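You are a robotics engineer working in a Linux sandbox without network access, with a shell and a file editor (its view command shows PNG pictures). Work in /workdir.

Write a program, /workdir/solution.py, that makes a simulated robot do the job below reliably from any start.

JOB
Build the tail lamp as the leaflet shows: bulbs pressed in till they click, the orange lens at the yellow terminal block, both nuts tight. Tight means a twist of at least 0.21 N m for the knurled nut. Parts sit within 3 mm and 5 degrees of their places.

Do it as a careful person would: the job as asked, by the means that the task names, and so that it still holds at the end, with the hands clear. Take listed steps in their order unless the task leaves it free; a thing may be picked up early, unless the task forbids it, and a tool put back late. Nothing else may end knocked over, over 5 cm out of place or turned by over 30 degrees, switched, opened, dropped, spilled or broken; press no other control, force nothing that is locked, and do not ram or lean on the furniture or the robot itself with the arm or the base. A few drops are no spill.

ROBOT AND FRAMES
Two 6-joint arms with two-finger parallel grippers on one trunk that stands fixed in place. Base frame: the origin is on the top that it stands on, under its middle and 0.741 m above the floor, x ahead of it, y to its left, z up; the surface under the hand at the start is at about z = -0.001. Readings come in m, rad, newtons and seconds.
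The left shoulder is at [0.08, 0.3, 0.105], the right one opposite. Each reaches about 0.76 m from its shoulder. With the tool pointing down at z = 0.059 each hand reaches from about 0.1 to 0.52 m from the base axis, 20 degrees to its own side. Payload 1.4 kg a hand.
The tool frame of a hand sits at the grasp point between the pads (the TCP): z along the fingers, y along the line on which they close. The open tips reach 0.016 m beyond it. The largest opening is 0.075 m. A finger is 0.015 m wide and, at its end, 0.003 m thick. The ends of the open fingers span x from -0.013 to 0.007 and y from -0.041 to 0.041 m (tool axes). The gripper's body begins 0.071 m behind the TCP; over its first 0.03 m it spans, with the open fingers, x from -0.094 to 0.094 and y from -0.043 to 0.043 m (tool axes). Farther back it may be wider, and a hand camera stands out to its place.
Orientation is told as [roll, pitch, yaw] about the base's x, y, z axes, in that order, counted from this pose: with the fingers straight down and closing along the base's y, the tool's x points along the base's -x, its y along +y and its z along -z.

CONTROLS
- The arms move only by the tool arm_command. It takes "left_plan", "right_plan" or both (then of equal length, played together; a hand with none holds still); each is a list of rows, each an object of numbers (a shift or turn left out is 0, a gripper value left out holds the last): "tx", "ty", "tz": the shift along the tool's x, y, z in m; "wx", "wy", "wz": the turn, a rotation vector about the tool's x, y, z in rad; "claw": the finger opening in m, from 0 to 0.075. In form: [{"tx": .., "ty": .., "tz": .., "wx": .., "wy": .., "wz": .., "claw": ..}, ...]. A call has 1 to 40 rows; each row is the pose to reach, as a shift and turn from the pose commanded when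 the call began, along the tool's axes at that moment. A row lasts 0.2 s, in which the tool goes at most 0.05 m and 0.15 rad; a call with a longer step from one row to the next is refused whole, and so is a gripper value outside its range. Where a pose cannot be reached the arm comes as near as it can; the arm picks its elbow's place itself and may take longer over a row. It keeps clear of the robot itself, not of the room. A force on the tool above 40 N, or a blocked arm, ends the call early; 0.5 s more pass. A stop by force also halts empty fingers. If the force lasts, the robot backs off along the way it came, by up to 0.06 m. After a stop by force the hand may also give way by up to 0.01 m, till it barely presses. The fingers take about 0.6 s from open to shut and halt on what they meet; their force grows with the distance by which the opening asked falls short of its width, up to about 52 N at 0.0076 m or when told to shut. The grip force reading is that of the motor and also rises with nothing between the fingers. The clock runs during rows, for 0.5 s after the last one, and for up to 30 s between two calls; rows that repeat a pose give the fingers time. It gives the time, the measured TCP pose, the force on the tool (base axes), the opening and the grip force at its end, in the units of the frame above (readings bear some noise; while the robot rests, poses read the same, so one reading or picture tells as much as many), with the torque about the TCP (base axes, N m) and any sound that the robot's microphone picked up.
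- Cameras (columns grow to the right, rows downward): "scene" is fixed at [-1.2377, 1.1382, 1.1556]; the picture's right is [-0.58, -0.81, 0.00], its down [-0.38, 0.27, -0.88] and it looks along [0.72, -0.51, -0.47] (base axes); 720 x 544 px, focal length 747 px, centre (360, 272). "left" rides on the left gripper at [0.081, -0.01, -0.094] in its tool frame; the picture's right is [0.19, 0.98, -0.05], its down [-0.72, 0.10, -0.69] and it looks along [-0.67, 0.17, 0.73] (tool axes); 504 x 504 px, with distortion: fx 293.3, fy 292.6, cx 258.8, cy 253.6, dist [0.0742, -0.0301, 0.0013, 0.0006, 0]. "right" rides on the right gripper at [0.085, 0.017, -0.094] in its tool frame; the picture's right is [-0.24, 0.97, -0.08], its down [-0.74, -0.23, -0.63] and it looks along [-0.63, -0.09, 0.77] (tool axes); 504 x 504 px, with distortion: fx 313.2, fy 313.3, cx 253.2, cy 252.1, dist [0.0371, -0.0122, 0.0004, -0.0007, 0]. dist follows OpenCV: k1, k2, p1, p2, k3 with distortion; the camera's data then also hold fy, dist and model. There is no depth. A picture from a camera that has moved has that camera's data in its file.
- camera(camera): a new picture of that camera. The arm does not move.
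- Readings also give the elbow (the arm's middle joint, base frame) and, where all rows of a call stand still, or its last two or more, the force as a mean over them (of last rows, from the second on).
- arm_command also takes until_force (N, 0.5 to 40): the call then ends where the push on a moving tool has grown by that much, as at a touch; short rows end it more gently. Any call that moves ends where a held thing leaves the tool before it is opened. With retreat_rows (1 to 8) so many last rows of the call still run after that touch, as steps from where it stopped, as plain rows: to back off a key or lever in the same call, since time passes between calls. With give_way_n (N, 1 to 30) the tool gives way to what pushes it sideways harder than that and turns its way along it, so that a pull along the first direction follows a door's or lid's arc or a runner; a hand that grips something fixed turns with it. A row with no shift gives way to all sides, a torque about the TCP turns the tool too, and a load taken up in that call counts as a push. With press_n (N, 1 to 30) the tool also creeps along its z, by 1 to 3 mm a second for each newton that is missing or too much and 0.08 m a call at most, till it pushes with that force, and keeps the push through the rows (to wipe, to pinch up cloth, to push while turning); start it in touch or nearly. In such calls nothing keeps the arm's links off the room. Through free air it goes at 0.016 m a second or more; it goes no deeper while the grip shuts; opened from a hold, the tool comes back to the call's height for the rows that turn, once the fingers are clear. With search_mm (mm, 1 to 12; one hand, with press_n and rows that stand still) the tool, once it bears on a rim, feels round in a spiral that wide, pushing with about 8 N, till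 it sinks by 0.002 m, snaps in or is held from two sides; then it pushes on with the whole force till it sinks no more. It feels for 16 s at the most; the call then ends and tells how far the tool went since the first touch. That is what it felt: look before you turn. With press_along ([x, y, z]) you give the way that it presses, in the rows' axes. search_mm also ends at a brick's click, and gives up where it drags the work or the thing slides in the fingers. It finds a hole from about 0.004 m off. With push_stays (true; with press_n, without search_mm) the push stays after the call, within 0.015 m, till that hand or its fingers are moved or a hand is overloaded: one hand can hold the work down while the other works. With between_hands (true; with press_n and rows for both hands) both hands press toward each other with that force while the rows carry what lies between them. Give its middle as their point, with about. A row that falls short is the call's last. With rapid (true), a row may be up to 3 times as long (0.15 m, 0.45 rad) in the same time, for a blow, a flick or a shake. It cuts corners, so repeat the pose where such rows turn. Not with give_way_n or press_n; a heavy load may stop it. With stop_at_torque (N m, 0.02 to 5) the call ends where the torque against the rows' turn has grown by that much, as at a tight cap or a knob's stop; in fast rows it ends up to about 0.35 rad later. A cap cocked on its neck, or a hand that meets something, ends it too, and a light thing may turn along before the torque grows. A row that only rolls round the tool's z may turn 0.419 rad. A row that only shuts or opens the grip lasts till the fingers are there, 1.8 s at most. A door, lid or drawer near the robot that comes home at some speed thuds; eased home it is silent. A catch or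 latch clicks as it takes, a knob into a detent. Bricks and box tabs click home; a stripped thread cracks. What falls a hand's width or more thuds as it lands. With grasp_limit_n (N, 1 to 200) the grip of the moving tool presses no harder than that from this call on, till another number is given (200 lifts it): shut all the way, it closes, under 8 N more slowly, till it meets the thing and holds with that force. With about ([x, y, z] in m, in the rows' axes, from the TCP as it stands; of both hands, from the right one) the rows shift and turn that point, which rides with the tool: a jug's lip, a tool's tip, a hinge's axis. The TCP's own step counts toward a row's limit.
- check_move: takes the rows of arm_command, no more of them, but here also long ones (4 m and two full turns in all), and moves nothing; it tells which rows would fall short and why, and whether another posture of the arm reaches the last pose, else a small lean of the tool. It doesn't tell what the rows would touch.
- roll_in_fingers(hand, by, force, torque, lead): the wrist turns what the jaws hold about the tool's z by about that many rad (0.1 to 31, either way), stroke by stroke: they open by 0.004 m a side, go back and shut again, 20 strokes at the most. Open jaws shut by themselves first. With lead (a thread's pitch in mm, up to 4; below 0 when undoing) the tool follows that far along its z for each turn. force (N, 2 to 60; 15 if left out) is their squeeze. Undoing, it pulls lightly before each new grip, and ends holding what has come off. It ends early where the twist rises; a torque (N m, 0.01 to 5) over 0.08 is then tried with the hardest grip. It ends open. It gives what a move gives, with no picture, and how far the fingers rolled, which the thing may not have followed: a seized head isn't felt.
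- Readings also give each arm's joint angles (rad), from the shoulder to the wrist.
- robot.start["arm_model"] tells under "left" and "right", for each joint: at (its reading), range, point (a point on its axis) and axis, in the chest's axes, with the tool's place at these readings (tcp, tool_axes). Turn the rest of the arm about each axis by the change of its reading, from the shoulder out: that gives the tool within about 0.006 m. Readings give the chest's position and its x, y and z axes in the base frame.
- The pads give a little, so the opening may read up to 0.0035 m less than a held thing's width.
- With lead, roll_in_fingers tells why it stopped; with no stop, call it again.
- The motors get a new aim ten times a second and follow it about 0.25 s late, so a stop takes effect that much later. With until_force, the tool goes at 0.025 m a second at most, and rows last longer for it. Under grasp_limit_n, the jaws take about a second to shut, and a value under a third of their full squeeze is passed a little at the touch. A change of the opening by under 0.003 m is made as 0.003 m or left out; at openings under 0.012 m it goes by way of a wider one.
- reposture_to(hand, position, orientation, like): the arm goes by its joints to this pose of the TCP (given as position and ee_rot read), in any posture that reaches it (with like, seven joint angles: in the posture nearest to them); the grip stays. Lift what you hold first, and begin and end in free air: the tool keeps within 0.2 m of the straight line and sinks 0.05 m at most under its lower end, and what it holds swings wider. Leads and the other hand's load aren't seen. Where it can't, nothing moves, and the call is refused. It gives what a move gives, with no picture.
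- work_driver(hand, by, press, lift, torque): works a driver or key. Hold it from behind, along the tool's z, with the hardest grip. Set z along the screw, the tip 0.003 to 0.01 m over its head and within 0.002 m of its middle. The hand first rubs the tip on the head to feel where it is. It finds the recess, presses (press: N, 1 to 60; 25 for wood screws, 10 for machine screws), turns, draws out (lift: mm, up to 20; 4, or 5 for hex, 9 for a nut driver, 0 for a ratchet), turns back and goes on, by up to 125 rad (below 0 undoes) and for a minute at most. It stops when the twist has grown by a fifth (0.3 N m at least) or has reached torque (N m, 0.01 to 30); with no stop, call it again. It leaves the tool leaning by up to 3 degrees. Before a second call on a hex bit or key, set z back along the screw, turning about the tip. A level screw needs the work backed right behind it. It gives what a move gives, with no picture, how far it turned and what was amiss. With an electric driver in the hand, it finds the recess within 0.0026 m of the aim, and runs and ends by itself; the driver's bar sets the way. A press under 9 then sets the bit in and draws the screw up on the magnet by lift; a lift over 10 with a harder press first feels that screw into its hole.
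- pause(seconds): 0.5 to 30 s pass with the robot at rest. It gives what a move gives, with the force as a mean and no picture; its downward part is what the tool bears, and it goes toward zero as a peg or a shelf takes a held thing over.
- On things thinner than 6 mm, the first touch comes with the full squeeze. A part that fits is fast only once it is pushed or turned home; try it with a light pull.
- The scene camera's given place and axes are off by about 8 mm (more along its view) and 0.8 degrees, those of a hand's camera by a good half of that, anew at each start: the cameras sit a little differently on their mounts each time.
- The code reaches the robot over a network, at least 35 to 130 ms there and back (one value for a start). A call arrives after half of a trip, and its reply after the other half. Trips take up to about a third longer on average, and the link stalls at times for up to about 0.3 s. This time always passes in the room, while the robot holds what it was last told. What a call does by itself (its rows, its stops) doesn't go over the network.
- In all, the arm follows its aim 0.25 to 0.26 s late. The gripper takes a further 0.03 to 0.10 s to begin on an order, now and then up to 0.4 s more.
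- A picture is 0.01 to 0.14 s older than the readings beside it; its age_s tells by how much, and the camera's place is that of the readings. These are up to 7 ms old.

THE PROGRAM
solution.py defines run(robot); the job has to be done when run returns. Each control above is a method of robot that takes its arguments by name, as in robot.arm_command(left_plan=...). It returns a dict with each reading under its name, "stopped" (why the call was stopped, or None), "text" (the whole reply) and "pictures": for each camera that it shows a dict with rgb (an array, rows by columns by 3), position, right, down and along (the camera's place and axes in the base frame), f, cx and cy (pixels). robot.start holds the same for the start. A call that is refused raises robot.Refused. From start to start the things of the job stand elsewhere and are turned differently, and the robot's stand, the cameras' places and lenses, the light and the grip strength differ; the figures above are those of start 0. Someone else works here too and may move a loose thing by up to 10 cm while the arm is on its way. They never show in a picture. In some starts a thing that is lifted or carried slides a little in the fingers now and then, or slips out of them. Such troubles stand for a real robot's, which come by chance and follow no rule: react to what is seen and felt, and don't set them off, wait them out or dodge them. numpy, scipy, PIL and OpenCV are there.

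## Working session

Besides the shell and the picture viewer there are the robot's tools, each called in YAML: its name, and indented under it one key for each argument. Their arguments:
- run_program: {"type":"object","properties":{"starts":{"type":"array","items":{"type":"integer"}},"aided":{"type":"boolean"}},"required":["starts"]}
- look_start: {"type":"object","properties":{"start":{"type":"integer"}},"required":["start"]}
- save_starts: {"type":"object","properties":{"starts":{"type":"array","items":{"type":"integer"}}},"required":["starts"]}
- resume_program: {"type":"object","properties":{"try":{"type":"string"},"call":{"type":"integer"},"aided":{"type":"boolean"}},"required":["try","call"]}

Start 0 reads:
time_s: 0.0
left_position: [0.3965, 0.2959, 0.1088]
left_ee_rot: [-0.005, 0.017, 0.002]
left_contact_force: [-0.3, 0.4, 0.4]
left_moment: [0.04, 0.01, 0.01]
left_finger_gap: 0.075
left_grip_force: 0.1
left_joint angles: [0.009, 0.44, 0.0, 1.353, 1.365, 1.564, 0.01]
left_elbow: [0.1931, 0.299, 0.3441]
right_position: [0.3978, -0.2949, 0.1182]
right_ee_rot: [0.009, 0.028, -0.004]
right_contact_force: [-0.6, 0.3, -1.8]
right_moment: [0.02, 0.0, 0.0]
right_finger_gap: 0.075
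right_grip_force: 0.0
right_joint angles: [0.009, 0.459, 0.0, 1.29, 1.421, 1.562, 0.012]
right_elbow: [0.197, -0.2993, 0.3419]
chest position: [0.0, 0.0001, 0.1051]
chest axes: [[1.0, 0.0, 0.0], [0.0, 1.0, 0.0], [0.0, 0.0, 1.0]]
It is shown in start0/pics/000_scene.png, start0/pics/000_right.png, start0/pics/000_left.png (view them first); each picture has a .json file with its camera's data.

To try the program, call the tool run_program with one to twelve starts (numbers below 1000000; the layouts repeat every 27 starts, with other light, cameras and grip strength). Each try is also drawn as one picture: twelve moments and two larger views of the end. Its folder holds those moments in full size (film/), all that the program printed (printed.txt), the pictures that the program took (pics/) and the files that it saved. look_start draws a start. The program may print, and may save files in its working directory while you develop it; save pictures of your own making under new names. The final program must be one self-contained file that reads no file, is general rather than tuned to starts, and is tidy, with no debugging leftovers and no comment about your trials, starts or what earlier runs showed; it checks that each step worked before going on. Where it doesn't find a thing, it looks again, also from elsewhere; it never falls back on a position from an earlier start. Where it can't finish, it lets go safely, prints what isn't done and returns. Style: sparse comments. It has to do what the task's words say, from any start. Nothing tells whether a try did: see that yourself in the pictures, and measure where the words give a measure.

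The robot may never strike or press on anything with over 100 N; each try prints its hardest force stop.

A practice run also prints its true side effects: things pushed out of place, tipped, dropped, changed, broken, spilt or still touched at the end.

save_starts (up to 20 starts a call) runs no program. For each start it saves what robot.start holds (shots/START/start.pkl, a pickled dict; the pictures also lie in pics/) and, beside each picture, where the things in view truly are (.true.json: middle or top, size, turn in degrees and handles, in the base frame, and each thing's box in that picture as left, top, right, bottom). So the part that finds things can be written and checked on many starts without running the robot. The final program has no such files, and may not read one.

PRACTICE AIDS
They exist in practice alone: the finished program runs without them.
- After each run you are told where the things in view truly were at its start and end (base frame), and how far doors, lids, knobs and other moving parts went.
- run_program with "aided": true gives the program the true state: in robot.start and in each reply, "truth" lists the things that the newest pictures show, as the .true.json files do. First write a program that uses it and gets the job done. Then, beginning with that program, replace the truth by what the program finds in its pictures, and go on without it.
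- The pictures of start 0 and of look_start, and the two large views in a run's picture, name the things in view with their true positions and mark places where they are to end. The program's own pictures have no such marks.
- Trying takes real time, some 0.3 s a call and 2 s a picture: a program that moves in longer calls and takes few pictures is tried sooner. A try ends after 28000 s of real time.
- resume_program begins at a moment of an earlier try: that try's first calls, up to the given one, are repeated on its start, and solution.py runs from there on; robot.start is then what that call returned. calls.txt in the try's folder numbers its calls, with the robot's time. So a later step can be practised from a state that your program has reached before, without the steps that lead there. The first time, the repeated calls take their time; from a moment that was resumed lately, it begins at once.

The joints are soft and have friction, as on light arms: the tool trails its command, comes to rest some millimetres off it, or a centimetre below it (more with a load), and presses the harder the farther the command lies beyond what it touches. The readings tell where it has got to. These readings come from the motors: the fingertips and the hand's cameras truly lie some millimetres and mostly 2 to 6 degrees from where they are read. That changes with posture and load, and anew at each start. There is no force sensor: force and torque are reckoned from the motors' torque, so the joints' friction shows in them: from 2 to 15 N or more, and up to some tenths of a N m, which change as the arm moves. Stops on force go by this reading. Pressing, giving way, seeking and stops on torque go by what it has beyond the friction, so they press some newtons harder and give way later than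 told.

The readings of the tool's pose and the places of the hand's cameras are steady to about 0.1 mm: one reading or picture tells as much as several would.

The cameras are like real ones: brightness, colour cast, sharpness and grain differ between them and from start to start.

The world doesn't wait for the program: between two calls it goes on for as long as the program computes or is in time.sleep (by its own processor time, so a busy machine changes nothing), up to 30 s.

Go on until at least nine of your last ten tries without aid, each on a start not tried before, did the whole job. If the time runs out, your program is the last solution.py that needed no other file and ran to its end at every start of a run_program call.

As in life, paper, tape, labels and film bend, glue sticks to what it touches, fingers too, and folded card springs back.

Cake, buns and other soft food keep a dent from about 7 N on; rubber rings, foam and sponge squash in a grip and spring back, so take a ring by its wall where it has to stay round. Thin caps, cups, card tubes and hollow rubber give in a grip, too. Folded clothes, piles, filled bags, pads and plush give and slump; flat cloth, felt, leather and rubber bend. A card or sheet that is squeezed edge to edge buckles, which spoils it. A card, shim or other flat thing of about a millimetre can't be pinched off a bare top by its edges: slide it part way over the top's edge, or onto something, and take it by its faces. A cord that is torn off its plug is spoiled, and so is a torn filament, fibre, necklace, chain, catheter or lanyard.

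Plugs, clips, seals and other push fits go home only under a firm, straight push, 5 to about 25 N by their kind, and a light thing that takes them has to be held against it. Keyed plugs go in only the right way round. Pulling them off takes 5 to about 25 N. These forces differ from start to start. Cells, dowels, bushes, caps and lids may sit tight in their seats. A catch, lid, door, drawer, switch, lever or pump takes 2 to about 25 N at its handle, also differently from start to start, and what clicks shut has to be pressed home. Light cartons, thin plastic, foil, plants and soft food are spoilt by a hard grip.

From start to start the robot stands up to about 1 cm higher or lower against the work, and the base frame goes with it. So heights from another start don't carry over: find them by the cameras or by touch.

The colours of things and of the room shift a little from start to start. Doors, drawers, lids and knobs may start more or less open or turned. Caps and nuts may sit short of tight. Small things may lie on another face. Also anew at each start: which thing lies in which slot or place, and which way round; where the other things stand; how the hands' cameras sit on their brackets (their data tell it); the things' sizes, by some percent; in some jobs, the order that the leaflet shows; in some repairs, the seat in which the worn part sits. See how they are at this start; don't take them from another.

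```bash
cd /workdir && ls -laR . | head -50 && cat start0/pics/*.json && nproc && free -g && python3 -c "import cv2, scipy, numpy, sys; print(cv2.__version__, scipy.__version__, numpy.__version__, sys.version)"
```

```text
.:
total 16
drwxr-xr-x  4 agent agent 4096 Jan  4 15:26 .
drwxr-xr-x 22 root  root  4096 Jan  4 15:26 ..
drwxr-xr-x  2 agent agent 4096 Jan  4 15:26 pics
drwxr-xr-x  3 agent agent 4096 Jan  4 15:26 start0

./pics:
total 8
drwxr-xr-x 2 agent agent 4096 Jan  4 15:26 .
drwxr-xr-x 4 agent agent 4096 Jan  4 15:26 ..

./start0:
total 12
drwxr-xr-x 3 agent agent 4096 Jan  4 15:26 .
drwxr-xr-x 4 agent agent 4096 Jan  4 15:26 ..
drwxr-xr-x 2 agent agent 4096 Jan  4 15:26 pics

./start0/pics:
total 1228
drwxr-xr-x 2 agent agent   4096 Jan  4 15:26 .
drwxr-xr-x 3 agent agent   4096 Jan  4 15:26 ..
-rw-r--r-- 1 agent agent    275 Jan  1  1970 000_left.json
-rw-r--r-- 1 agent agent 296481 Jan  1  1970 000_left.png
-rw-r--r-- 1 agent agent    279 Jan  1  1970 000_right.json
-rw-r--r-- 1 agent agent 344832 Jan  1  1970 000_right.png
-rw-r--r-- 1 agent agent    200 Jan  1  1970 000_scene.json
-rw-r--r-- 1 agent agent 587149 Jan  1  1970 000_scene.png
{"position": [0.3183, 0.2855, 0.2046], "right": [-0.1886, 0.9806, 0.0538], "down": [0.7338, 0.1043, 0.6713], "along": [0.6526, 0.166, -0.7392], "f": 293.3, "cx": 258.8, "cy": 253.6, "fy": 292.6, "dist": [0.0742, -0.0301, 0.0013, 0.0006, 0], "model": "radial", "age_s": 0.017}{"position": [0.3147, -0.2791, 0.2146], "right": [0.2425, 0.9666, 0.0833], "down": [0.7581, -0.2423, 0.6055], "along": [0.6055, -0.0837, -0.7915], "f": 313.2, "cx": 253.2, "cy": 252.1, "fy": 313.3, "dist": [0.0371, -0.0122, 0.0004, -0.0007, 0], "model": "radial", "age_s": 0.051}{"position": [-1.2377, 1.1382, 1.1556], "right": [-0.5826, -0.8128, 0.0],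 "down": [-0.3834, 0.2748, -0.8818], "along": [0.7167, -0.5137, -0.4717], "f": 747.3, "cx": 360.0, "cy": 272.0, "age_s": 0.048}2
               total        used        free      shared  buff/cache   available
Mem:               3           0           3           0           0           3
Swap:              0           0           0
4.12.0 1.16.1 2.3.5 3.13.15 (main, Aug  5 2026, 12:25:43) [GCC 15.3.0]
```

View /workdir/start0/pics/000_scene.png

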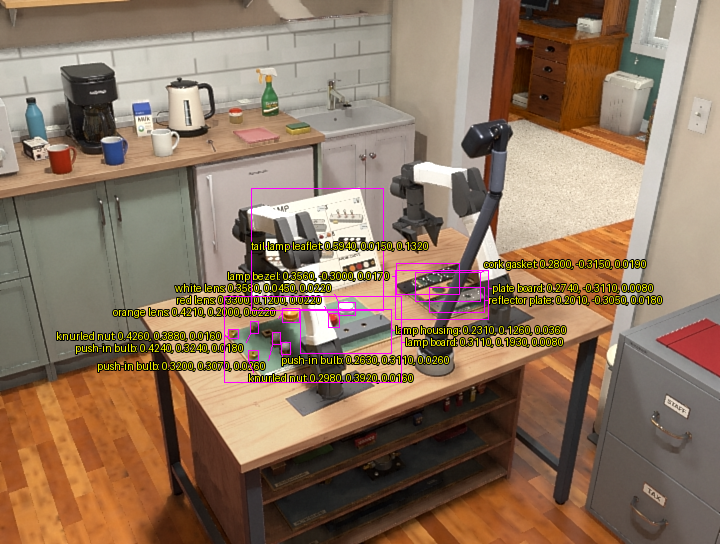

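View /workdir/start0/pics/000_right.png

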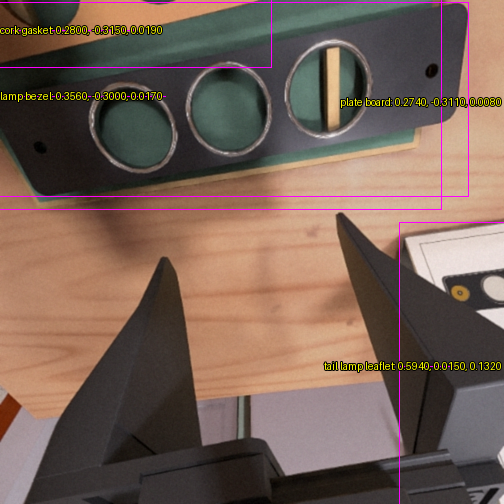

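View /workdir/start0/pics/000_left.png

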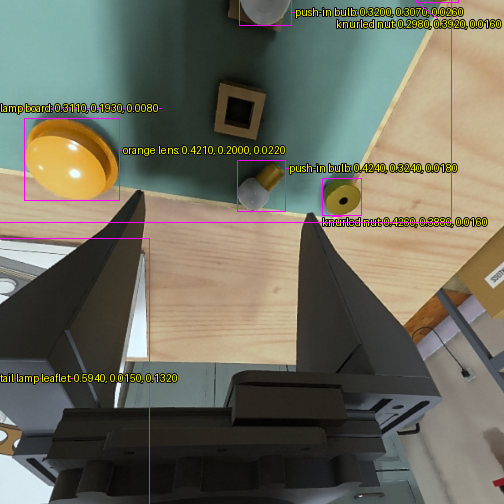

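save_starts:
  starts: [0,1,2,3,4,5,6,7,8,9,10,11,12,13]

```text
shots/0: start.pkl, pics/000_scene.true.json, pics/000_right.true.json, pics/000_left.true.json
shots/1: start.pkl, pics/000_scene.true.json, pics/000_right.true.json, pics/000_left.true.json
shots/2: start.pkl, pics/000_scene.true.json, pics/000_right.true.json, pics/000_left.true.json
shots/3: start.pkl, pics/000_scene.true.json, pics/000_right.true.json, pics/000_left.true.json
shots/4: start.pkl, pics/000_scene.true.json, pics/000_right.true.json, pics/000_left.true.json
shots/5: start.pkl, pics/000_scene.true.json, pics/000_right.true.json, pics/000_left.true.json
shots/6: start.pkl, pics/000_scene.true.json, pics/000_right.true.json, pics/000_left.true.json
shots/7: start.pkl, pics/000_scene.true.json, pics/000_right.true.json, pics/000_left.true.json
shots/8: start.pkl, pics/000_scene.true.json, pics/000_right.true.json, pics/000_left.true.json
shots/9: start.pkl, pics/000_scene.true.json, pics/000_right.true.json, pics/000_left.true.json
shots/10: start.pkl, pics/000_scene.true.json, pics/000_right.true.json, pics/000_left.true.json
shots/11: start.pkl, pics/000_scene.true.json, pics/000_right.true.json, pics/000_left.true.json
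shots/12: start.pkl, pics/000_scene.true.json, pics/000_right.true.json, pics/000_left.true.json
shots/13: start.pkl, pics/000_scene.true.json, pics/000_right.true.json, pics/000_left.true.json
```

```bash
cd /workdir && ls -R shots/0; cat shots/0/pics/000_scene.true.json; echo; python3 -c "
import pickle
s=pickle.load(open('shots/0/start.pkl','rb'))
for k,v in s.items():
    if k=='pictures':
        for c,p in v.items(): print(c,{a:(b if a!='rgb' else b.shape) for a,b in p.items()})
    else: print(k,':',v)
"
```

```text
shots/0:
pics
start.pkl

shots/0/pics:
000_left.json
000_left.png
000_left.true.json
000_right.json
000_right.png
000_right.true.json
000_scene.json
000_scene.png
000_scene.true.json
{"time_s": 0.0, "things": [{"name": "lamp housing", "centre": [0.231, 0.126, 0.036], "size": [0.271, 0.079, 0.057], "yaw": -94.0, "tilt": 0, "foot_top_z": [0.007, 0.064], "box": [300, 309, 391, 353]}, {"name": "reflector plate", "centre": [0.201, -0.305, 0.018], "size": [0.265, 0.058, 0.004], "yaw": -94.0, "tilt": 0, "foot_top_z": [0.016, 0.02], "box": [429, 287, 484, 312]}, {"name": "cork gasket", "centre": [0.28, -0.315, 0.019], "size": [0.265, 0.058, 0.006], "yaw": 88.0, "tilt": 0, "foot_top_z": [0.016, 0.023], "box": [415, 272, 480, 301]}, {"name": "lamp bezel", "centre": [0.356, -0.3, 0.017], "size": [0.265, 0.058, 0.008], "yaw": 86.0, "tilt": 7, "foot_top_z": [0.005, 0.029], "box": [396, 263, 459, 294]}, {"name": "orange lens", "centre": [0.421, 0.2, 0.022], "size": [0.051, 0.051, 0.029], "yaw": 96.0, "tilt": 0, "foot_top_z": [0.007, 0.036], "box": [282, 308, 299, 322]}, {"name": "red lens", "centre": [0.33, 0.12, 0.022], "size": [0.051, 0.051, 0.029], "yaw": -94.0, "tilt": 0, "foot_top_z": [0.007, 0.036], "box": [328, 313, 339, 327]}, {"name": "white lens", "centre":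 [0.358, 0.045, 0.022], "size": [0.051, 0.051, 0.029], "yaw": 167.0, "tilt": 0, "foot_top_z": [0.007, 0.036], "box": [338, 302, 355, 315]}, {"name": "push-in bulb", "centre": [0.263, 0.311, 0.026], "size": [0.023, 0.023, 0.038], "yaw": -37.0, "tilt": 0, "foot_top_z": [0.007, 0.045], "box": [281, 342, 290, 354]}, {"name": "push-in bulb", "centre": [0.32, 0.307, 0.026], "size": [0.023, 0.023, 0.038], "yaw": -68.0, "tilt": 0, "foot_top_z": [0.007, 0.045], "box": [272, 332, 280, 344]}, {"name": "push-in bulb", "centre": [0.424, 0.324, 0.018], "size": [0.023, 0.023, 0.038], "yaw": 144.0, "tilt": 80, "foot_top_z": [0.003, 0.032], "box": [250, 321, 258, 333]}, {"name": "knurled nut", "centre": [0.298, 0.392, 0.016], "size": [0.027, 0.027, 0.017], "yaw": 63.0, "tilt": 0, "foot_top_z": [0.007, 0.024], "box": [248, 350, 258, 360]}, {"name": "knurled nut", "centre": [0.426, 0.388, 0.016], "size": [0.027, 0.027, 0.017], "yaw": 52.0, "tilt": 0, "foot_top_z": [0.007, 0.024], "box": [228, 329, 238, 338]}, {"name": "lamp board", "centre": [0.311, 0.193, 0.008], "size": [0.434, 0.269, 0.018], "yaw": -94.0, "tilt": 0, "foot_top_z": [-0.001, 0.017], "box": [224, 296, 401, 382]}, {"name": "plate board", "centre": [0.274, -0.311, 0.008], "size": [0.277, 0.255, 0.017], "yaw": -94.0, "tilt": 0, "foot_top_z": [-0.001, 0.016], "box": [395, 270, 488, 319]}, {"name": "tail lamp leaflet", "centre": [0.594, 0.015, 0.132], "size": [0.42, 0.193, 0.265], "yaw": -94.0, "tilt": 0, "foot_top_z": [-0.001, 0.264], "box": [251, 188, 383, 310]}]}
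stopped : None
text : time_s: 0.0
left_position: [0.3965, 0.2959, 0.1088]
left_ee_rot: [-0.005, 0.017, 0.002]
left_contact_force: [-0.3, 0.4, 0.4]
left_moment: [0.04, 0.01, 0.01]
left_finger_gap: 0.075
left_grip_force: 0.1
left_joint angles: [0.009, 0.44, 0.0, 1.353, 1.365, 1.564, 0.01]
left_elbow: [0.1931, 0.299, 0.3441]
right_position: [0.3978, -0.2949, 0.1182]
right_ee_rot: [0.009, 0.028, -0.004]
right_contact_force: [-0.6, 0.3, -1.8]
right_moment: [0.02, 0.0, 0.0]
right_finger_gap: 0.075
right_grip_force: 0.0
right_joint angles: [0.009, 0.459, 0.0, 1.29, 1.421, 1.562, 0.012]
right_elbow: [0.197, -0.2993, 0.3419]
chest position: [0.0, 0.0001, 0.1051]
chest axes: [[1.0, 0.0, 0.0], [0.0, 1.0, 0.0], [0.0, 0.0, 1.0]]
time_s : 0.0
left_position : [0.3965, 0.2959, 0.1088]
left_ee_rot : [-0.005, 0.017, 0.002]
left_contact_force : [-0.3, 0.4, 0.4]
left_moment : [0.04, 0.01, 0.01]
left_finger_gap : 0.075
left_grip_force : 0.1
left_joint angles : [0.009, 0.44, 0.0, 1.353, 1.365, 1.564, 0.01]
left_elbow : [0.1931, 0.299, 0.3441]
right_position : [0.3978, -0.2949, 0.1182]
right_ee_rot : [0.009, 0.028, -0.004]
right_contact_force : [-0.6, 0.3, -1.8]
right_moment : [0.02, 0.0, 0.0]
right_finger_gap : 0.075
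right_grip_force : 0.0
right_joint angles : [0.009, 0.459, 0.0, 1.29, 1.421, 1.562, 0.012]
right_elbow : [0.197, -0.2993, 0.3419]
chest position : [0.0, 0.0001, 0.1051]
chest axes : [[1.0, 0.0, 0.0], [0.0, 1.0, 0.0], [0.0, 0.0, 1.0]]
scene {'position': array([-1.2377,  1.1382,  1.1556]), 'right': array([-0.5826, -0.8128,  0.    ]), 'down': array([-0.3834,  0.2748, -0.8818]), 'along': array([ 0.7167, -0.5137, -0.4717]), 'f': 747.3, 'cx': 360.0, 'cy': 272.0, 'age_s': 0.048, 'rgb': (544, 720, 3)}
right {'position': array([ 0.3147, -0.2791,  0.2146]), 'right': array([0.2425, 0.9666, 0.0833]), 'down': array([ 0.7581, -0.2423,  0.6055]), 'along': array([ 0.6055, -0.0837, -0.7915]), 'f': 313.2, 'cx': 253.2, 'cy': 252.1, 'fy': 313.3, 'dist': array([ 0.0371, -0.0122,  0.0004, -0.0007,  0.    ]), 'model': 'radial', 'age_s': 0.051, 'rgb': (504, 504, 3)}
left {'position': array([0.3183, 0.2855, 0.2046]), 'right': array([-0.1886,  0.9806,  0.0538]), 'down': array([0.7338, 0.1043, 0.6713]), 'along': array([ 0.6526,  0.166 , -0.7392]), 'f': 293.3, 'cx': 258.8, 'cy': 253.6, 'fy': 292.6, 'dist': array([ 0.0742, -0.0301,  0.0013,  0.0006,  0.    ]), 'model': 'radial', 'age_s': 0.017, 'rgb': (504, 504, 3)}
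arm_model : {'left': {'at': [0.00838, 0.44052, 0.0, 1.35315, 1.36537, 1.56469, 0.01047], 'range': [[-2.58309, 3.01942], [-1.53589, 2.05949], [0.0, 0.0], [0.03491, 3.05433], [-1.53589, 1.53589], [0.03491, 3.10669], [-2.05949, 2.05949]], 'point': [[0.06, 0.3, -0.0409], [0.08, 0.2998, 0.0], [0.08, 0.2998, 0.0], [0.1926, 0.2989, 0.2388], [0.4448, 0.2968, 0.2432], [0.483, 0.2965, 0.1685], [0.4428, 0.2966, 0.1339]], 'axis': [[0.0, 0.0, -1.0], [0.0084, 1.0, 0.0], [0.0, 0.0, 0.0], [0.0084, 1.0, 0.0], [0.0084, 1.0, 0.0], [0.9998, -0.0084, -0.0175], [0.0175, 0.006, 0.9998]], 'slides': [False, False, False, False, False, False, False], 'tcp': [0.3966, 0.2957, 0.0037], 'tool_axes': [[-0.9998, -0.0021, 0.0176], [-0.0022, 1.0, -0.0059], [-0.0175, -0.006, -0.9998]]}, 'right': {'at': [0.00908, 0.45902, 0.0, 1.2905, 1.42087, 1.56207, 0.01257], 'range': [[-2.58309, 3.01942], [-1.53589, 2.05949], [0.0, 0.0], [0.03491, 3.05433], [-1.53589, 1.53589], [0.03491, 3.10669], [-2.05949, 2.05949]], 'point': [[0.06, -0.3, -0.0409], [0.08, -0.2998, 0.0], [0.08, -0.2998, 0.0], [0.1969, -0.2987, 0.2367], [0.4487, -0.2964, 0.2522], [0.4861, -0.2961, 0.1771], [0.4456, -0.2962, 0.143]], 'axis': [[0.0, 0.0, 1.0], [-0.0091, 1.0, 0.0], [0.0, 0.0, 0.0], [-0.0091, 1.0, 0.0], [-0.0091, 1.0, 0.0], [-0.9996, -0.0091, 0.0286], [-0.0287, 0.0084, -0.9996]], 'slides': [False, False, False, False, False, False, False], 'tcp': [0.3978, -0.2949, 0.0133], 'tool_axes': [[-0.9996, 0.0035, 0.0287], [0.0038, 1.0, 0.0083], [-0.0287, 0.0084, -0.9996]]}}
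```

save_starts:
  starts: [14,15,16,17,18,19,20,21,22,23,24,25,26,27,28,29]

```text
shots/14: start.pkl, pics/000_scene.true.json, pics/000_right.true.json, pics/000_left.true.json
shots/15: start.pkl, pics/000_scene.true.json, pics/000_right.true.json, pics/000_left.true.json
shots/16: start.pkl, pics/000_scene.true.json, pics/000_right.true.json, pics/000_left.true.json
shots/17: start.pkl, pics/000_scene.true.json, pics/000_right.true.json, pics/000_left.true.json
shots/18: start.pkl, pics/000_scene.true.json, pics/000_right.true.json, pics/000_left.true.json
shots/19: start.pkl, pics/000_scene.true.json, pics/000_right.true.json, pics/000_left.true.json
shots/20: start.pkl, pics/000_scene.true.json, pics/000_right.true.json, pics/000_left.true.json
shots/21: start.pkl, pics/000_scene.true.json, pics/000_right.true.json, pics/000_left.true.json
shots/22: start.pkl, pics/000_scene.true.json, pics/000_right.true.json, pics/000_left.true.json
shots/23: start.pkl, pics/000_scene.true.json, pics/000_right.true.json, pics/000_left.true.json
shots/24: start.pkl, pics/000_scene.true.json, pics/000_right.true.json, pics/000_left.true.json
shots/25: start.pkl, pics/000_scene.true.json, pics/000_right.true.json, pics/000_left.true.json
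shots/26: start.pkl, pics/000_scene.true.json, pics/000_right.true.json, pics/000_left.true.json
shots/27: start.pkl, pics/000_scene.true.json, pics/000_right.true.json, pics/000_left.true.json
shots/28: start.pkl, pics/000_scene.true.json, pics/000_right.true.json, pics/000_left.true.json
shots/29: start.pkl, pics/000_scene.true.json, pics/000_right.true.json, pics/000_left.true.json
```

```bash
cd /workdir && cat > show_truth.py <<'E'
import json,sys,glob
for s in map(int,sys.argv[1:]):
    th={}
    L=[]
    for c in ['scene','left','right']:
        for t in json.load(open(f'shots/{s}/pics/000_{c}.true.json'))['things']:
            k=(t['name'],tuple(t['centre']))
            if k not in th: th[k]=t
    print('--- start',s, json.load(open(f'shots/{s}/pics/000_scene.json'))['position'])
    for t in th.values():
        print('  %-18s'%t['name'],t['centre'],t['size'],t['yaw'],t['tilt'],t['foot_top_z'], {k:v for k,v in t.items() if k not in('name','centre','size','yaw','tilt','foot_top_z','box')} or '')
E
python3 show_truth.py 1 2 3 4 5 6 7 8 9
```

```text
--- start 1 [-0.702, 0.9494, 1.4387]
  lamp housing       [0.233, 0.138, 0.031] [0.279, 0.081, 0.059] -88.0 0 [0.002, 0.06] 
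  reflector plate    [0.252, -0.292, 0.014] [0.272, 0.06, 0.004] -88.0 0 [0.012, 0.016] 
  cork gasket        [0.325, -0.292, 0.015] [0.272, 0.06, 0.006] 91.0 0 [0.012, 0.019] 
  lamp bezel         [0.403, -0.288, 0.013] [0.272, 0.06, 0.009] 92.0 0 [0.009, 0.017] 
  orange lens        [0.349, 0.03, 0.016] [0.052, 0.052, 0.03] -134.0 0 [0.002, 0.031] 
  red lens           [0.361, 0.23, 0.016] [0.052, 0.052, 0.03] -75.0 0 [0.002, 0.031] 
  white lens         [0.324, 0.12, 0.016] [0.052, 0.052, 0.03] -130.0 0 [0.002, 0.031] 
  push-in bulb       [0.247, 0.33, 0.021] [0.023, 0.023, 0.039] -164.0 0 [0.002, 0.04] 
  push-in bulb       [0.305, 0.332, 0.021] [0.023, 0.023, 0.039] -61.0 0 [0.002, 0.04] 
  push-in bulb       [0.407, 0.308, 0.012] [0.023, 0.023, 0.039] 116.0 80 [-0.003, 0.027] 
  knurled nut        [0.323, 0.371, 0.01] [0.028, 0.028, 0.017] 153.0 0 [0.002, 0.019] 
  knurled nut        [0.383, 0.404, 0.01] [0.028, 0.028, 0.017] -7.0 0 [0.002, 0.019] 
  plate board        [0.323, -0.29, 0.003] [0.286, 0.246, 0.019] -88.0 0 [-0.007, 0.012] 
  lamp board         [0.309, 0.215, 0.002] [0.447, 0.277, 0.018] -88.0 0 [-0.007, 0.011] 
  tail lamp leaflet  [0.602, -0.009, 0.126] [0.42, 0.193, 0.265] -89.0 0 [-0.007, 0.258] 
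--- start 2 [-1.2363, 1.0963, 1.0788]
  lamp housing       [0.223, 0.158, 0.028] [0.259, 0.075, 0.054] -86.0 0 [0.001, 0.055] 
  reflector plate    [0.253, -0.277, 0.013] [0.253, 0.055, 0.004] -86.0 0 [0.011, 0.015] 
  cork gasket        [0.328, -0.272, 0.014] [0.253, 0.055, 0.006] 94.0 0 [0.011, 0.017] 
  lamp bezel         [0.401, -0.274, 0.012] [0.253, 0.055, 0.008] 93.0 0 [0.009, 0.016] 
  orange lens        [0.319, 0.085, 0.015] [0.048, 0.048, 0.028] 100.0 0 [0.001, 0.029] 
  red lens           [0.354, 0.175, 0.015] [0.048, 0.048, 0.028] -44.0 0 [0.001, 0.029] 
  white lens         [0.398, 0.249, 0.015] [0.048, 0.048, 0.028] -2.0 0 [0.001, 0.029] 
  push-in bulb       [0.229, 0.337, 0.019] [0.022, 0.022, 0.036] -52.0 0 [0.001, 0.037] 
  push-in bulb       [0.284, 0.276, 0.011] [0.022, 0.022, 0.036] 174.0 80 [-0.003, 0.025] 
  push-in bulb       [0.418, 0.317, 0.008] [0.022, 0.022, 0.036] -41.0 57 [-0.011, 0.027] 
  knurled nut        [0.224, 0.426, 0.009] [0.026, 0.026, 0.016] -59.0 0 [0.001, 0.017] 
  knurled nut        [0.291, 0.377, 0.009] [0.026, 0.026, 0.016] 175.0 0 [0.001, 0.017] 
  plate board        [0.323, -0.272, 0.002] [0.301, 0.242, 0.018] -86.0 0 [-0.007, 0.011] 
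  lamp board         [0.29, 0.232, 0.002] [0.414, 0.257, 0.017] -86.0 0 [-0.007, 0.01] 
  tail lamp leaflet  [0.593, 0.031, 0.126] [0.42, 0.193, 0.265] -86.0 0 [-0.007, 0.259] 
--- start 3 [-0.632, -0.9235, 1.4497]
  lamp housing       [0.206, 0.182, 0.028] [0.258, 0.075, 0.054] -90.0 0 [0.001, 0.055] 
  reflector plate    [0.201, -0.254, 0.014] [0.252, 0.055, 0.004] -90.0 0 [0.012, 0.016] 
  cork gasket        [0.285, -0.254, 0.015] [0.252, 0.055, 0.006] 90.0 0 [0.012, 0.018] 
  lamp bezel         [0.365, -0.254, 0.013] [0.252, 0.055, 0.008] 90.0 0 [0.009, 0.017] 
  orange lens        [0.323, 0.121, 0.015] [0.048, 0.048, 0.028] 26.0 0 [0.001, 0.029] 
  red lens           [0.402, 0.272, 0.015] [0.048, 0.048, 0.028] -96.0 0 [0.001, 0.029] 
  white lens         [0.33, 0.197, 0.015] [0.048, 0.048, 0.028] -55.0 0 [0.001, 0.029] 
  push-in bulb       [0.309, 0.36, 0.011] [0.022, 0.022, 0.036] 83.0 80 [-0.003, 0.025] 
  push-in bulb       [0.393, 0.322, 0.011] [0.022, 0.022, 0.036] 6.0 78 [-0.003, 0.025] 
  knurled nut        [0.401, 0.381, 0.009] [0.026, 0.026, 0.016] -54.0 0 [0.001, 0.017] 
  lamp board         [0.278, 0.251, 0.002] [0.413, 0.256, 0.017] -90.0 0 [-0.007, 0.01] 
  plate board        [0.278, -0.254, 0.003] [0.307, 0.266, 0.019] -90.0 0 [-0.007, 0.012] 
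  tail lamp leaflet  [0.567, 0.04, 0.126] [0.42, 0.193, 0.265] -88.0 0 [-0.007, 0.259] 
--- start 4 [-0.2282, -0.9324, 1.3309]
  lamp housing       [0.269, 0.203, 0.028] [0.245, 0.071, 0.051] -91.0 0 [0.002, 0.054] 
  reflector plate    [0.255, -0.236, 0.016] [0.239, 0.052, 0.004] -91.0 0 [0.014, 0.018] 
  cork gasket        [0.329, -0.241, 0.017] [0.239, 0.052, 0.006] -94.0 0 [0.014, 0.02] 
  lamp bezel         [0.408, -0.24, 0.015] [0.239, 0.052, 0.007] 89.0 0 [0.011, 0.019] 
  orange lens        [0.397, 0.137, 0.015] [0.046, 0.046, 0.026] 168.0 0 [0.002, 0.029] 
  red lens           [0.452, 0.295, 0.015] [0.046, 0.046, 0.026] 17.0 0 [0.002, 0.029] 
  white lens         [0.367, 0.255, 0.015] [0.046, 0.046, 0.026] -85.0 0 [0.002, 0.029] 
  push-in bulb       [0.353, 0.332, 0.012] [0.021, 0.021, 0.034] -37.0 80 [-0.004, 0.027] 
  push-in bulb       [0.43, 0.359, 0.012] [0.021, 0.021, 0.034] -69.0 80 [-0.004, 0.027] 
  knurled nut        [0.33, 0.428, 0.01] [0.024, 0.024, 0.015] -97.0 0 [0.002, 0.017] 
  knurled nut        [0.439, 0.477, 0.002] [0.024, 0.024, 0.015] -66.0 0 [-0.005, 0.01] 
  lamp board         [0.338, 0.267, 0.003] [0.392, 0.243, 0.016] -91.0 0 [-0.005, 0.011] 
  plate board        [0.327, -0.238, 0.004] [0.28, 0.249, 0.019] -91.0 0 [-0.005, 0.014] 
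  tail lamp leaflet  [0.626, 0.029, 0.128] [0.42, 0.193, 0.265] -91.0 0 [-0.005, 0.26] 
--- start 5 [-0.3366, 1.1783, 1.3478]
  lamp housing       [0.282, 0.136, 0.035] [0.261, 0.076, 0.055] -95.0 0 [0.008, 0.063] 
  reflector plate    [0.244, -0.298, 0.019] [0.255, 0.056, 0.004] -95.0 0 [0.017, 0.021] 
  cork gasket        [0.318, -0.302, 0.02] [0.255, 0.056, 0.006] 87.0 0 [0.017, 0.023] 
  lamp bezel         [0.392, -0.312, 0.018] [0.255, 0.056, 0.008] 85.0 0 [0.014, 0.022] 
  red lens           [0.477, 0.256, 0.022] [0.049, 0.049, 0.028] -10.0 0 [0.008, 0.036] 
  white lens         [0.396, 0.111, 0.022] [0.049, 0.049, 0.028] 103.0 0 [0.008, 0.036] 
  push-in bulb       [0.317, 0.313, 0.026] [0.022, 0.022, 0.036] 53.0 0 [0.008, 0.044] 
  push-in bulb       [0.35, 0.325, 0.018] [0.022, 0.022, 0.036] -150.0 80 [0.001, 0.034] 
  push-in bulb       [0.548, 0.349, 0.01] [0.022, 0.022, 0.036] -128.0 80 [-0.008, 0.028] 
  knurled nut        [0.322, 0.423, 0.009] [0.026, 0.026, 0.016] 39.0 10 [-0.002, 0.02] 
  knurled nut        [0.436, 0.388, 0.016] [0.026, 0.026, 0.016] -129.0 0 [0.008, 0.024] 
  plate board        [0.313, -0.304, 0.008] [0.317, 0.241, 0.017] -95.0 0 [0.0, 0.017] 
  lamp board         [0.361, 0.199, 0.008] [0.418, 0.259, 0.017] -95.0 0 [0.0, 0.017] 
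  tail lamp leaflet  [0.631, -0.063, 0.133] [0.42, 0.193, 0.265] -96.0 0 [0.0, 0.265] 
--- start 6 [-0.9058, -0.8117, 1.4786]
  lamp housing       [0.245, 0.174, 0.032] [0.269, 0.078, 0.057] -92.0 0 [0.003, 0.06] 
  reflector plate    [0.227, -0.259, 0.014] [0.263, 0.058, 0.004] -92.0 0 [0.012, 0.016] 
  cork gasket        [0.311, -0.267, 0.015] [0.263, 0.058, 0.006] 89.0 0 [0.012, 0.018] 
  lamp bezel         [0.394, -0.265, 0.013] [0.263, 0.058, 0.008] 88.0 0 [0.009, 0.017] 
  orange lens        [0.358, 0.157, 0.018] [0.05, 0.05, 0.029] -13.0 0 [0.003, 0.032] 
  red lens           [0.393, 0.276, 0.018] [0.05, 0.05, 0.029] 5.0 0 [0.003, 0.032] 
  white lens         [0.344, 0.074, 0.018] [0.05, 0.05, 0.029] 37.0 0 [0.003, 0.032] 
  push-in bulb       [0.309, 0.322, 0.014] [0.023, 0.023, 0.038] -91.0 80 [-0.003, 0.03] 
  push-in bulb       [0.423, 0.357, 0.013] [0.023, 0.023, 0.038] 1.0 80 [-0.003, 0.03] 
  knurled nut        [0.451, 0.404, 0.012] [0.027, 0.027, 0.016] 1.0 0 [0.003, 0.02] 
  lamp board         [0.323, 0.243, 0.004] [0.432, 0.267, 0.017] -92.0 0 [-0.005, 0.013] 
  plate board        [0.305, -0.262, 0.004] [0.32, 0.273, 0.017] -92.0 0 [-0.005, 0.012] 
  tail lamp leaflet  [0.605, 0.016, 0.128] [0.42, 0.193, 0.265] -93.0 0 [-0.005, 0.26] 
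--- start 7 [-0.316, -0.9612, 1.3575]
  lamp housing       [0.25, 0.168, 0.026] [0.247, 0.072, 0.052] -91.0 0 [0.0, 0.052] 
  reflector plate    [0.234, -0.27, 0.012] [0.241, 0.053, 0.004] -91.0 0 [0.01, 0.014] 
  cork gasket        [0.316, -0.272, 0.013] [0.241, 0.053, 0.006] 89.0 0 [0.01, 0.016] 
  lamp bezel         [0.399, -0.273, 0.011] [0.241, 0.053, 0.008] -90.0 0 [0.007, 0.015] 
  orange lens        [0.335, 0.045, 0.013] [0.046, 0.046, 0.026] 32.0 0 [0.0, 0.026] 
  red lens           [0.456, 0.286, 0.01] [0.046, 0.046, 0.026] -131.0 16 [-0.011, 0.032] 
  white lens         [0.343, 0.171, 0.013] [0.046, 0.046, 0.026] 56.0 0 [0.0, 0.026] 
  push-in bulb       [0.322, 0.337, 0.017] [0.021, 0.021, 0.034] 26.0 0 [0.0, 0.034] 
  push-in bulb       [0.36, 0.302, 0.01] [0.021, 0.021, 0.034] -25.0 80 [-0.004, 0.023] 
  knurled nut        [0.403, 0.439, 0.001] [0.025, 0.025, 0.015] 44.0 10 [-0.009, 0.012] 
  lamp board         [0.32, 0.233, 0.001] [0.396, 0.245, 0.016] -91.0 0 [-0.007, 0.009] 
  plate board        [0.311, -0.272, 0.001] [0.298, 0.268, 0.018] -91.0 0 [-0.007, 0.01] 
  tail lamp leaflet  [0.611, 0.089, 0.125] [0.42, 0.193, 0.265] -91.0 0 [-0.007, 0.258] 
--- start 8 [-0.3277, 0.9141, 1.4185]
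  lamp housing       [0.217, 0.119, 0.03] [0.251, 0.073, 0.053] -90.0 0 [0.004, 0.056] 
  reflector plate    [0.207, -0.318, 0.015] [0.246, 0.054, 0.004] -90.0 0 [0.013, 0.017] 
  cork gasket        [0.291, -0.323, 0.016] [0.246, 0.054, 0.006] -92.0 0 [0.013, 0.019] 
  lamp bezel         [0.372, -0.319, 0.014] [0.246, 0.054, 0.008] 90.0 0 [0.01, 0.018] 
  red lens           [0.427, 0.229, 0.014] [0.047, 0.047, 0.027] 137.0 15 [-0.007, 0.035] 
  white lens         [0.327, 0.03, 0.017] [0.047, 0.047, 0.027] -13.0 0 [0.004, 0.031] 
  push-in bulb       [0.225, 0.316, 0.021] [0.021, 0.021, 0.035] 131.0 0 [0.004, 0.039] 
  push-in bulb       [0.289, 0.292, 0.021] [0.021, 0.021, 0.035] 21.0 0 [0.004, 0.039] 
  push-in bulb       [0.338, 0.323, 0.013] [0.021, 0.021, 0.035] 79.0 80 [-0.003, 0.029] 
  knurled nut        [0.278, 0.347, 0.011] [0.025, 0.025, 0.015] 155.0 0 [0.004, 0.019] 
  knurled nut        [0.428, 0.349, 0.004] [0.025, 0.025, 0.015] 142.0 0 [-0.004, 0.011] 
  plate board        [0.284, -0.319, 0.004] [0.281, 0.267, 0.017] -90.0 0 [-0.004, 0.013] 
  lamp board         [0.288, 0.186, 0.004] [0.403, 0.25, 0.016] -90.0 0 [-0.004, 0.012] 
  tail lamp leaflet  [0.576, -0.036, 0.129] [0.42, 0.193, 0.265] -90.0 0 [-0.004, 0.261] 
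--- start 9 [-0.8497, 0.9032, 1.4283]
  lamp housing       [0.25, 0.132, 0.032] [0.247, 0.072, 0.052] -89.0 0 [0.006, 0.058] 
  reflector plate    [0.25, -0.307, 0.02] [0.241, 0.053, 0.004] -89.0 0 [0.018, 0.021] 
  cork gasket        [0.335, -0.304, 0.02] [0.241, 0.053, 0.006] 92.0 0 [0.018, 0.023] 
  lamp bezel         [0.411, -0.304, 0.019] [0.241, 0.053, 0.008] 91.0 0 [0.015, 0.022] 
  orange lens        [0.342, 0.069, 0.019] [0.046, 0.046, 0.026] 64.0 0 [0.006, 0.032] 
  red lens           [0.356, 0.125, 0.019] [0.046, 0.046, 0.026] 49.0 0 [0.006, 0.032] 
  white lens         [0.348, 0.189, 0.019] [0.046, 0.046, 0.026] -157.0 0 [0.006, 0.032] 
  push-in bulb       [0.264, 0.302, 0.023] [0.021, 0.021, 0.034] 133.0 0 [0.006, 0.04] 
  push-in bulb       [0.335, 0.283, 0.016] [0.021, 0.021, 0.034] -169.0 80 [0.002, 0.029] 
  push-in bulb       [0.451, 0.253, 0.011] [0.021, 0.021, 0.034] -61.0 98 [-0.006, 0.027] 
  knurled nut        [0.291, 0.357, 0.014] [0.024, 0.024, 0.015] 73.0 0 [0.006, 0.021] 
  knurled nut        [0.42, 0.358, 0.014] [0.024, 0.024, 0.015] -144.0 0 [0.006, 0.021] 
  plate board        [0.326, -0.306, 0.008] [0.29, 0.262, 0.019] -89.0 0 [-0.001, 0.018] 
  lamp board         [0.317, 0.199, 0.007] [0.395, 0.245, 0.016] -89.0 0 [-0.001, 0.015] 
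  tail lamp leaflet  [0.611, -0.016, 0.131] [0.42, 0.193, 0.265] -89.0 0 [-0.001, 0.264] 
```

```bash
cd /workdir && mkdir -p v && cat > mont.py <<'E'
import sys,cv2,numpy as np
def mont(files,out,cols,scale=1.0,label=True):
    ims=[]
    for f in files:
        im=cv2.imread(f) if isinstance(f,str) else f
        im=cv2.resize(im,None,fx=scale,fy=scale,interpolation=cv2.INTER_AREA if scale<1 else cv2.INTER_CUBIC)
        if label and isinstance(f,str): cv2.putText(im,'/'.join(f.split('/')[-3:]).replace('pics/','').replace('.png',''),(3,14),0,0.45,(0,255,255),1)
        ims.append(im)
    h=max(i.shape[0] for i in ims);w=max(i.shape[1] for i in ims)
    rows=(len(ims)+cols-1)//cols
    M=np.zeros((rows*h,cols*w,3),np.uint8)
    for k,i in enumerate(ims): M[k//cols*h:k//cols*h+i.shape[0],k%cols*w:k%cols*w+i.shape[1]]=i
    cv2.imwrite(out,M)
if __name__=='__main__':
    mont(sys.argv[4:],sys.argv[1],int(sys.argv[2]),float(sys.argv[3]))
E
python3 mont.py v/a.png 2 1 shots/{1,3,4,8}/pics/000_scene.png; python3 mont.py v/b.png 3 1 shots/{1,2,3,4,5,6}/pics/000_left.png
```

```text
(no output)
```

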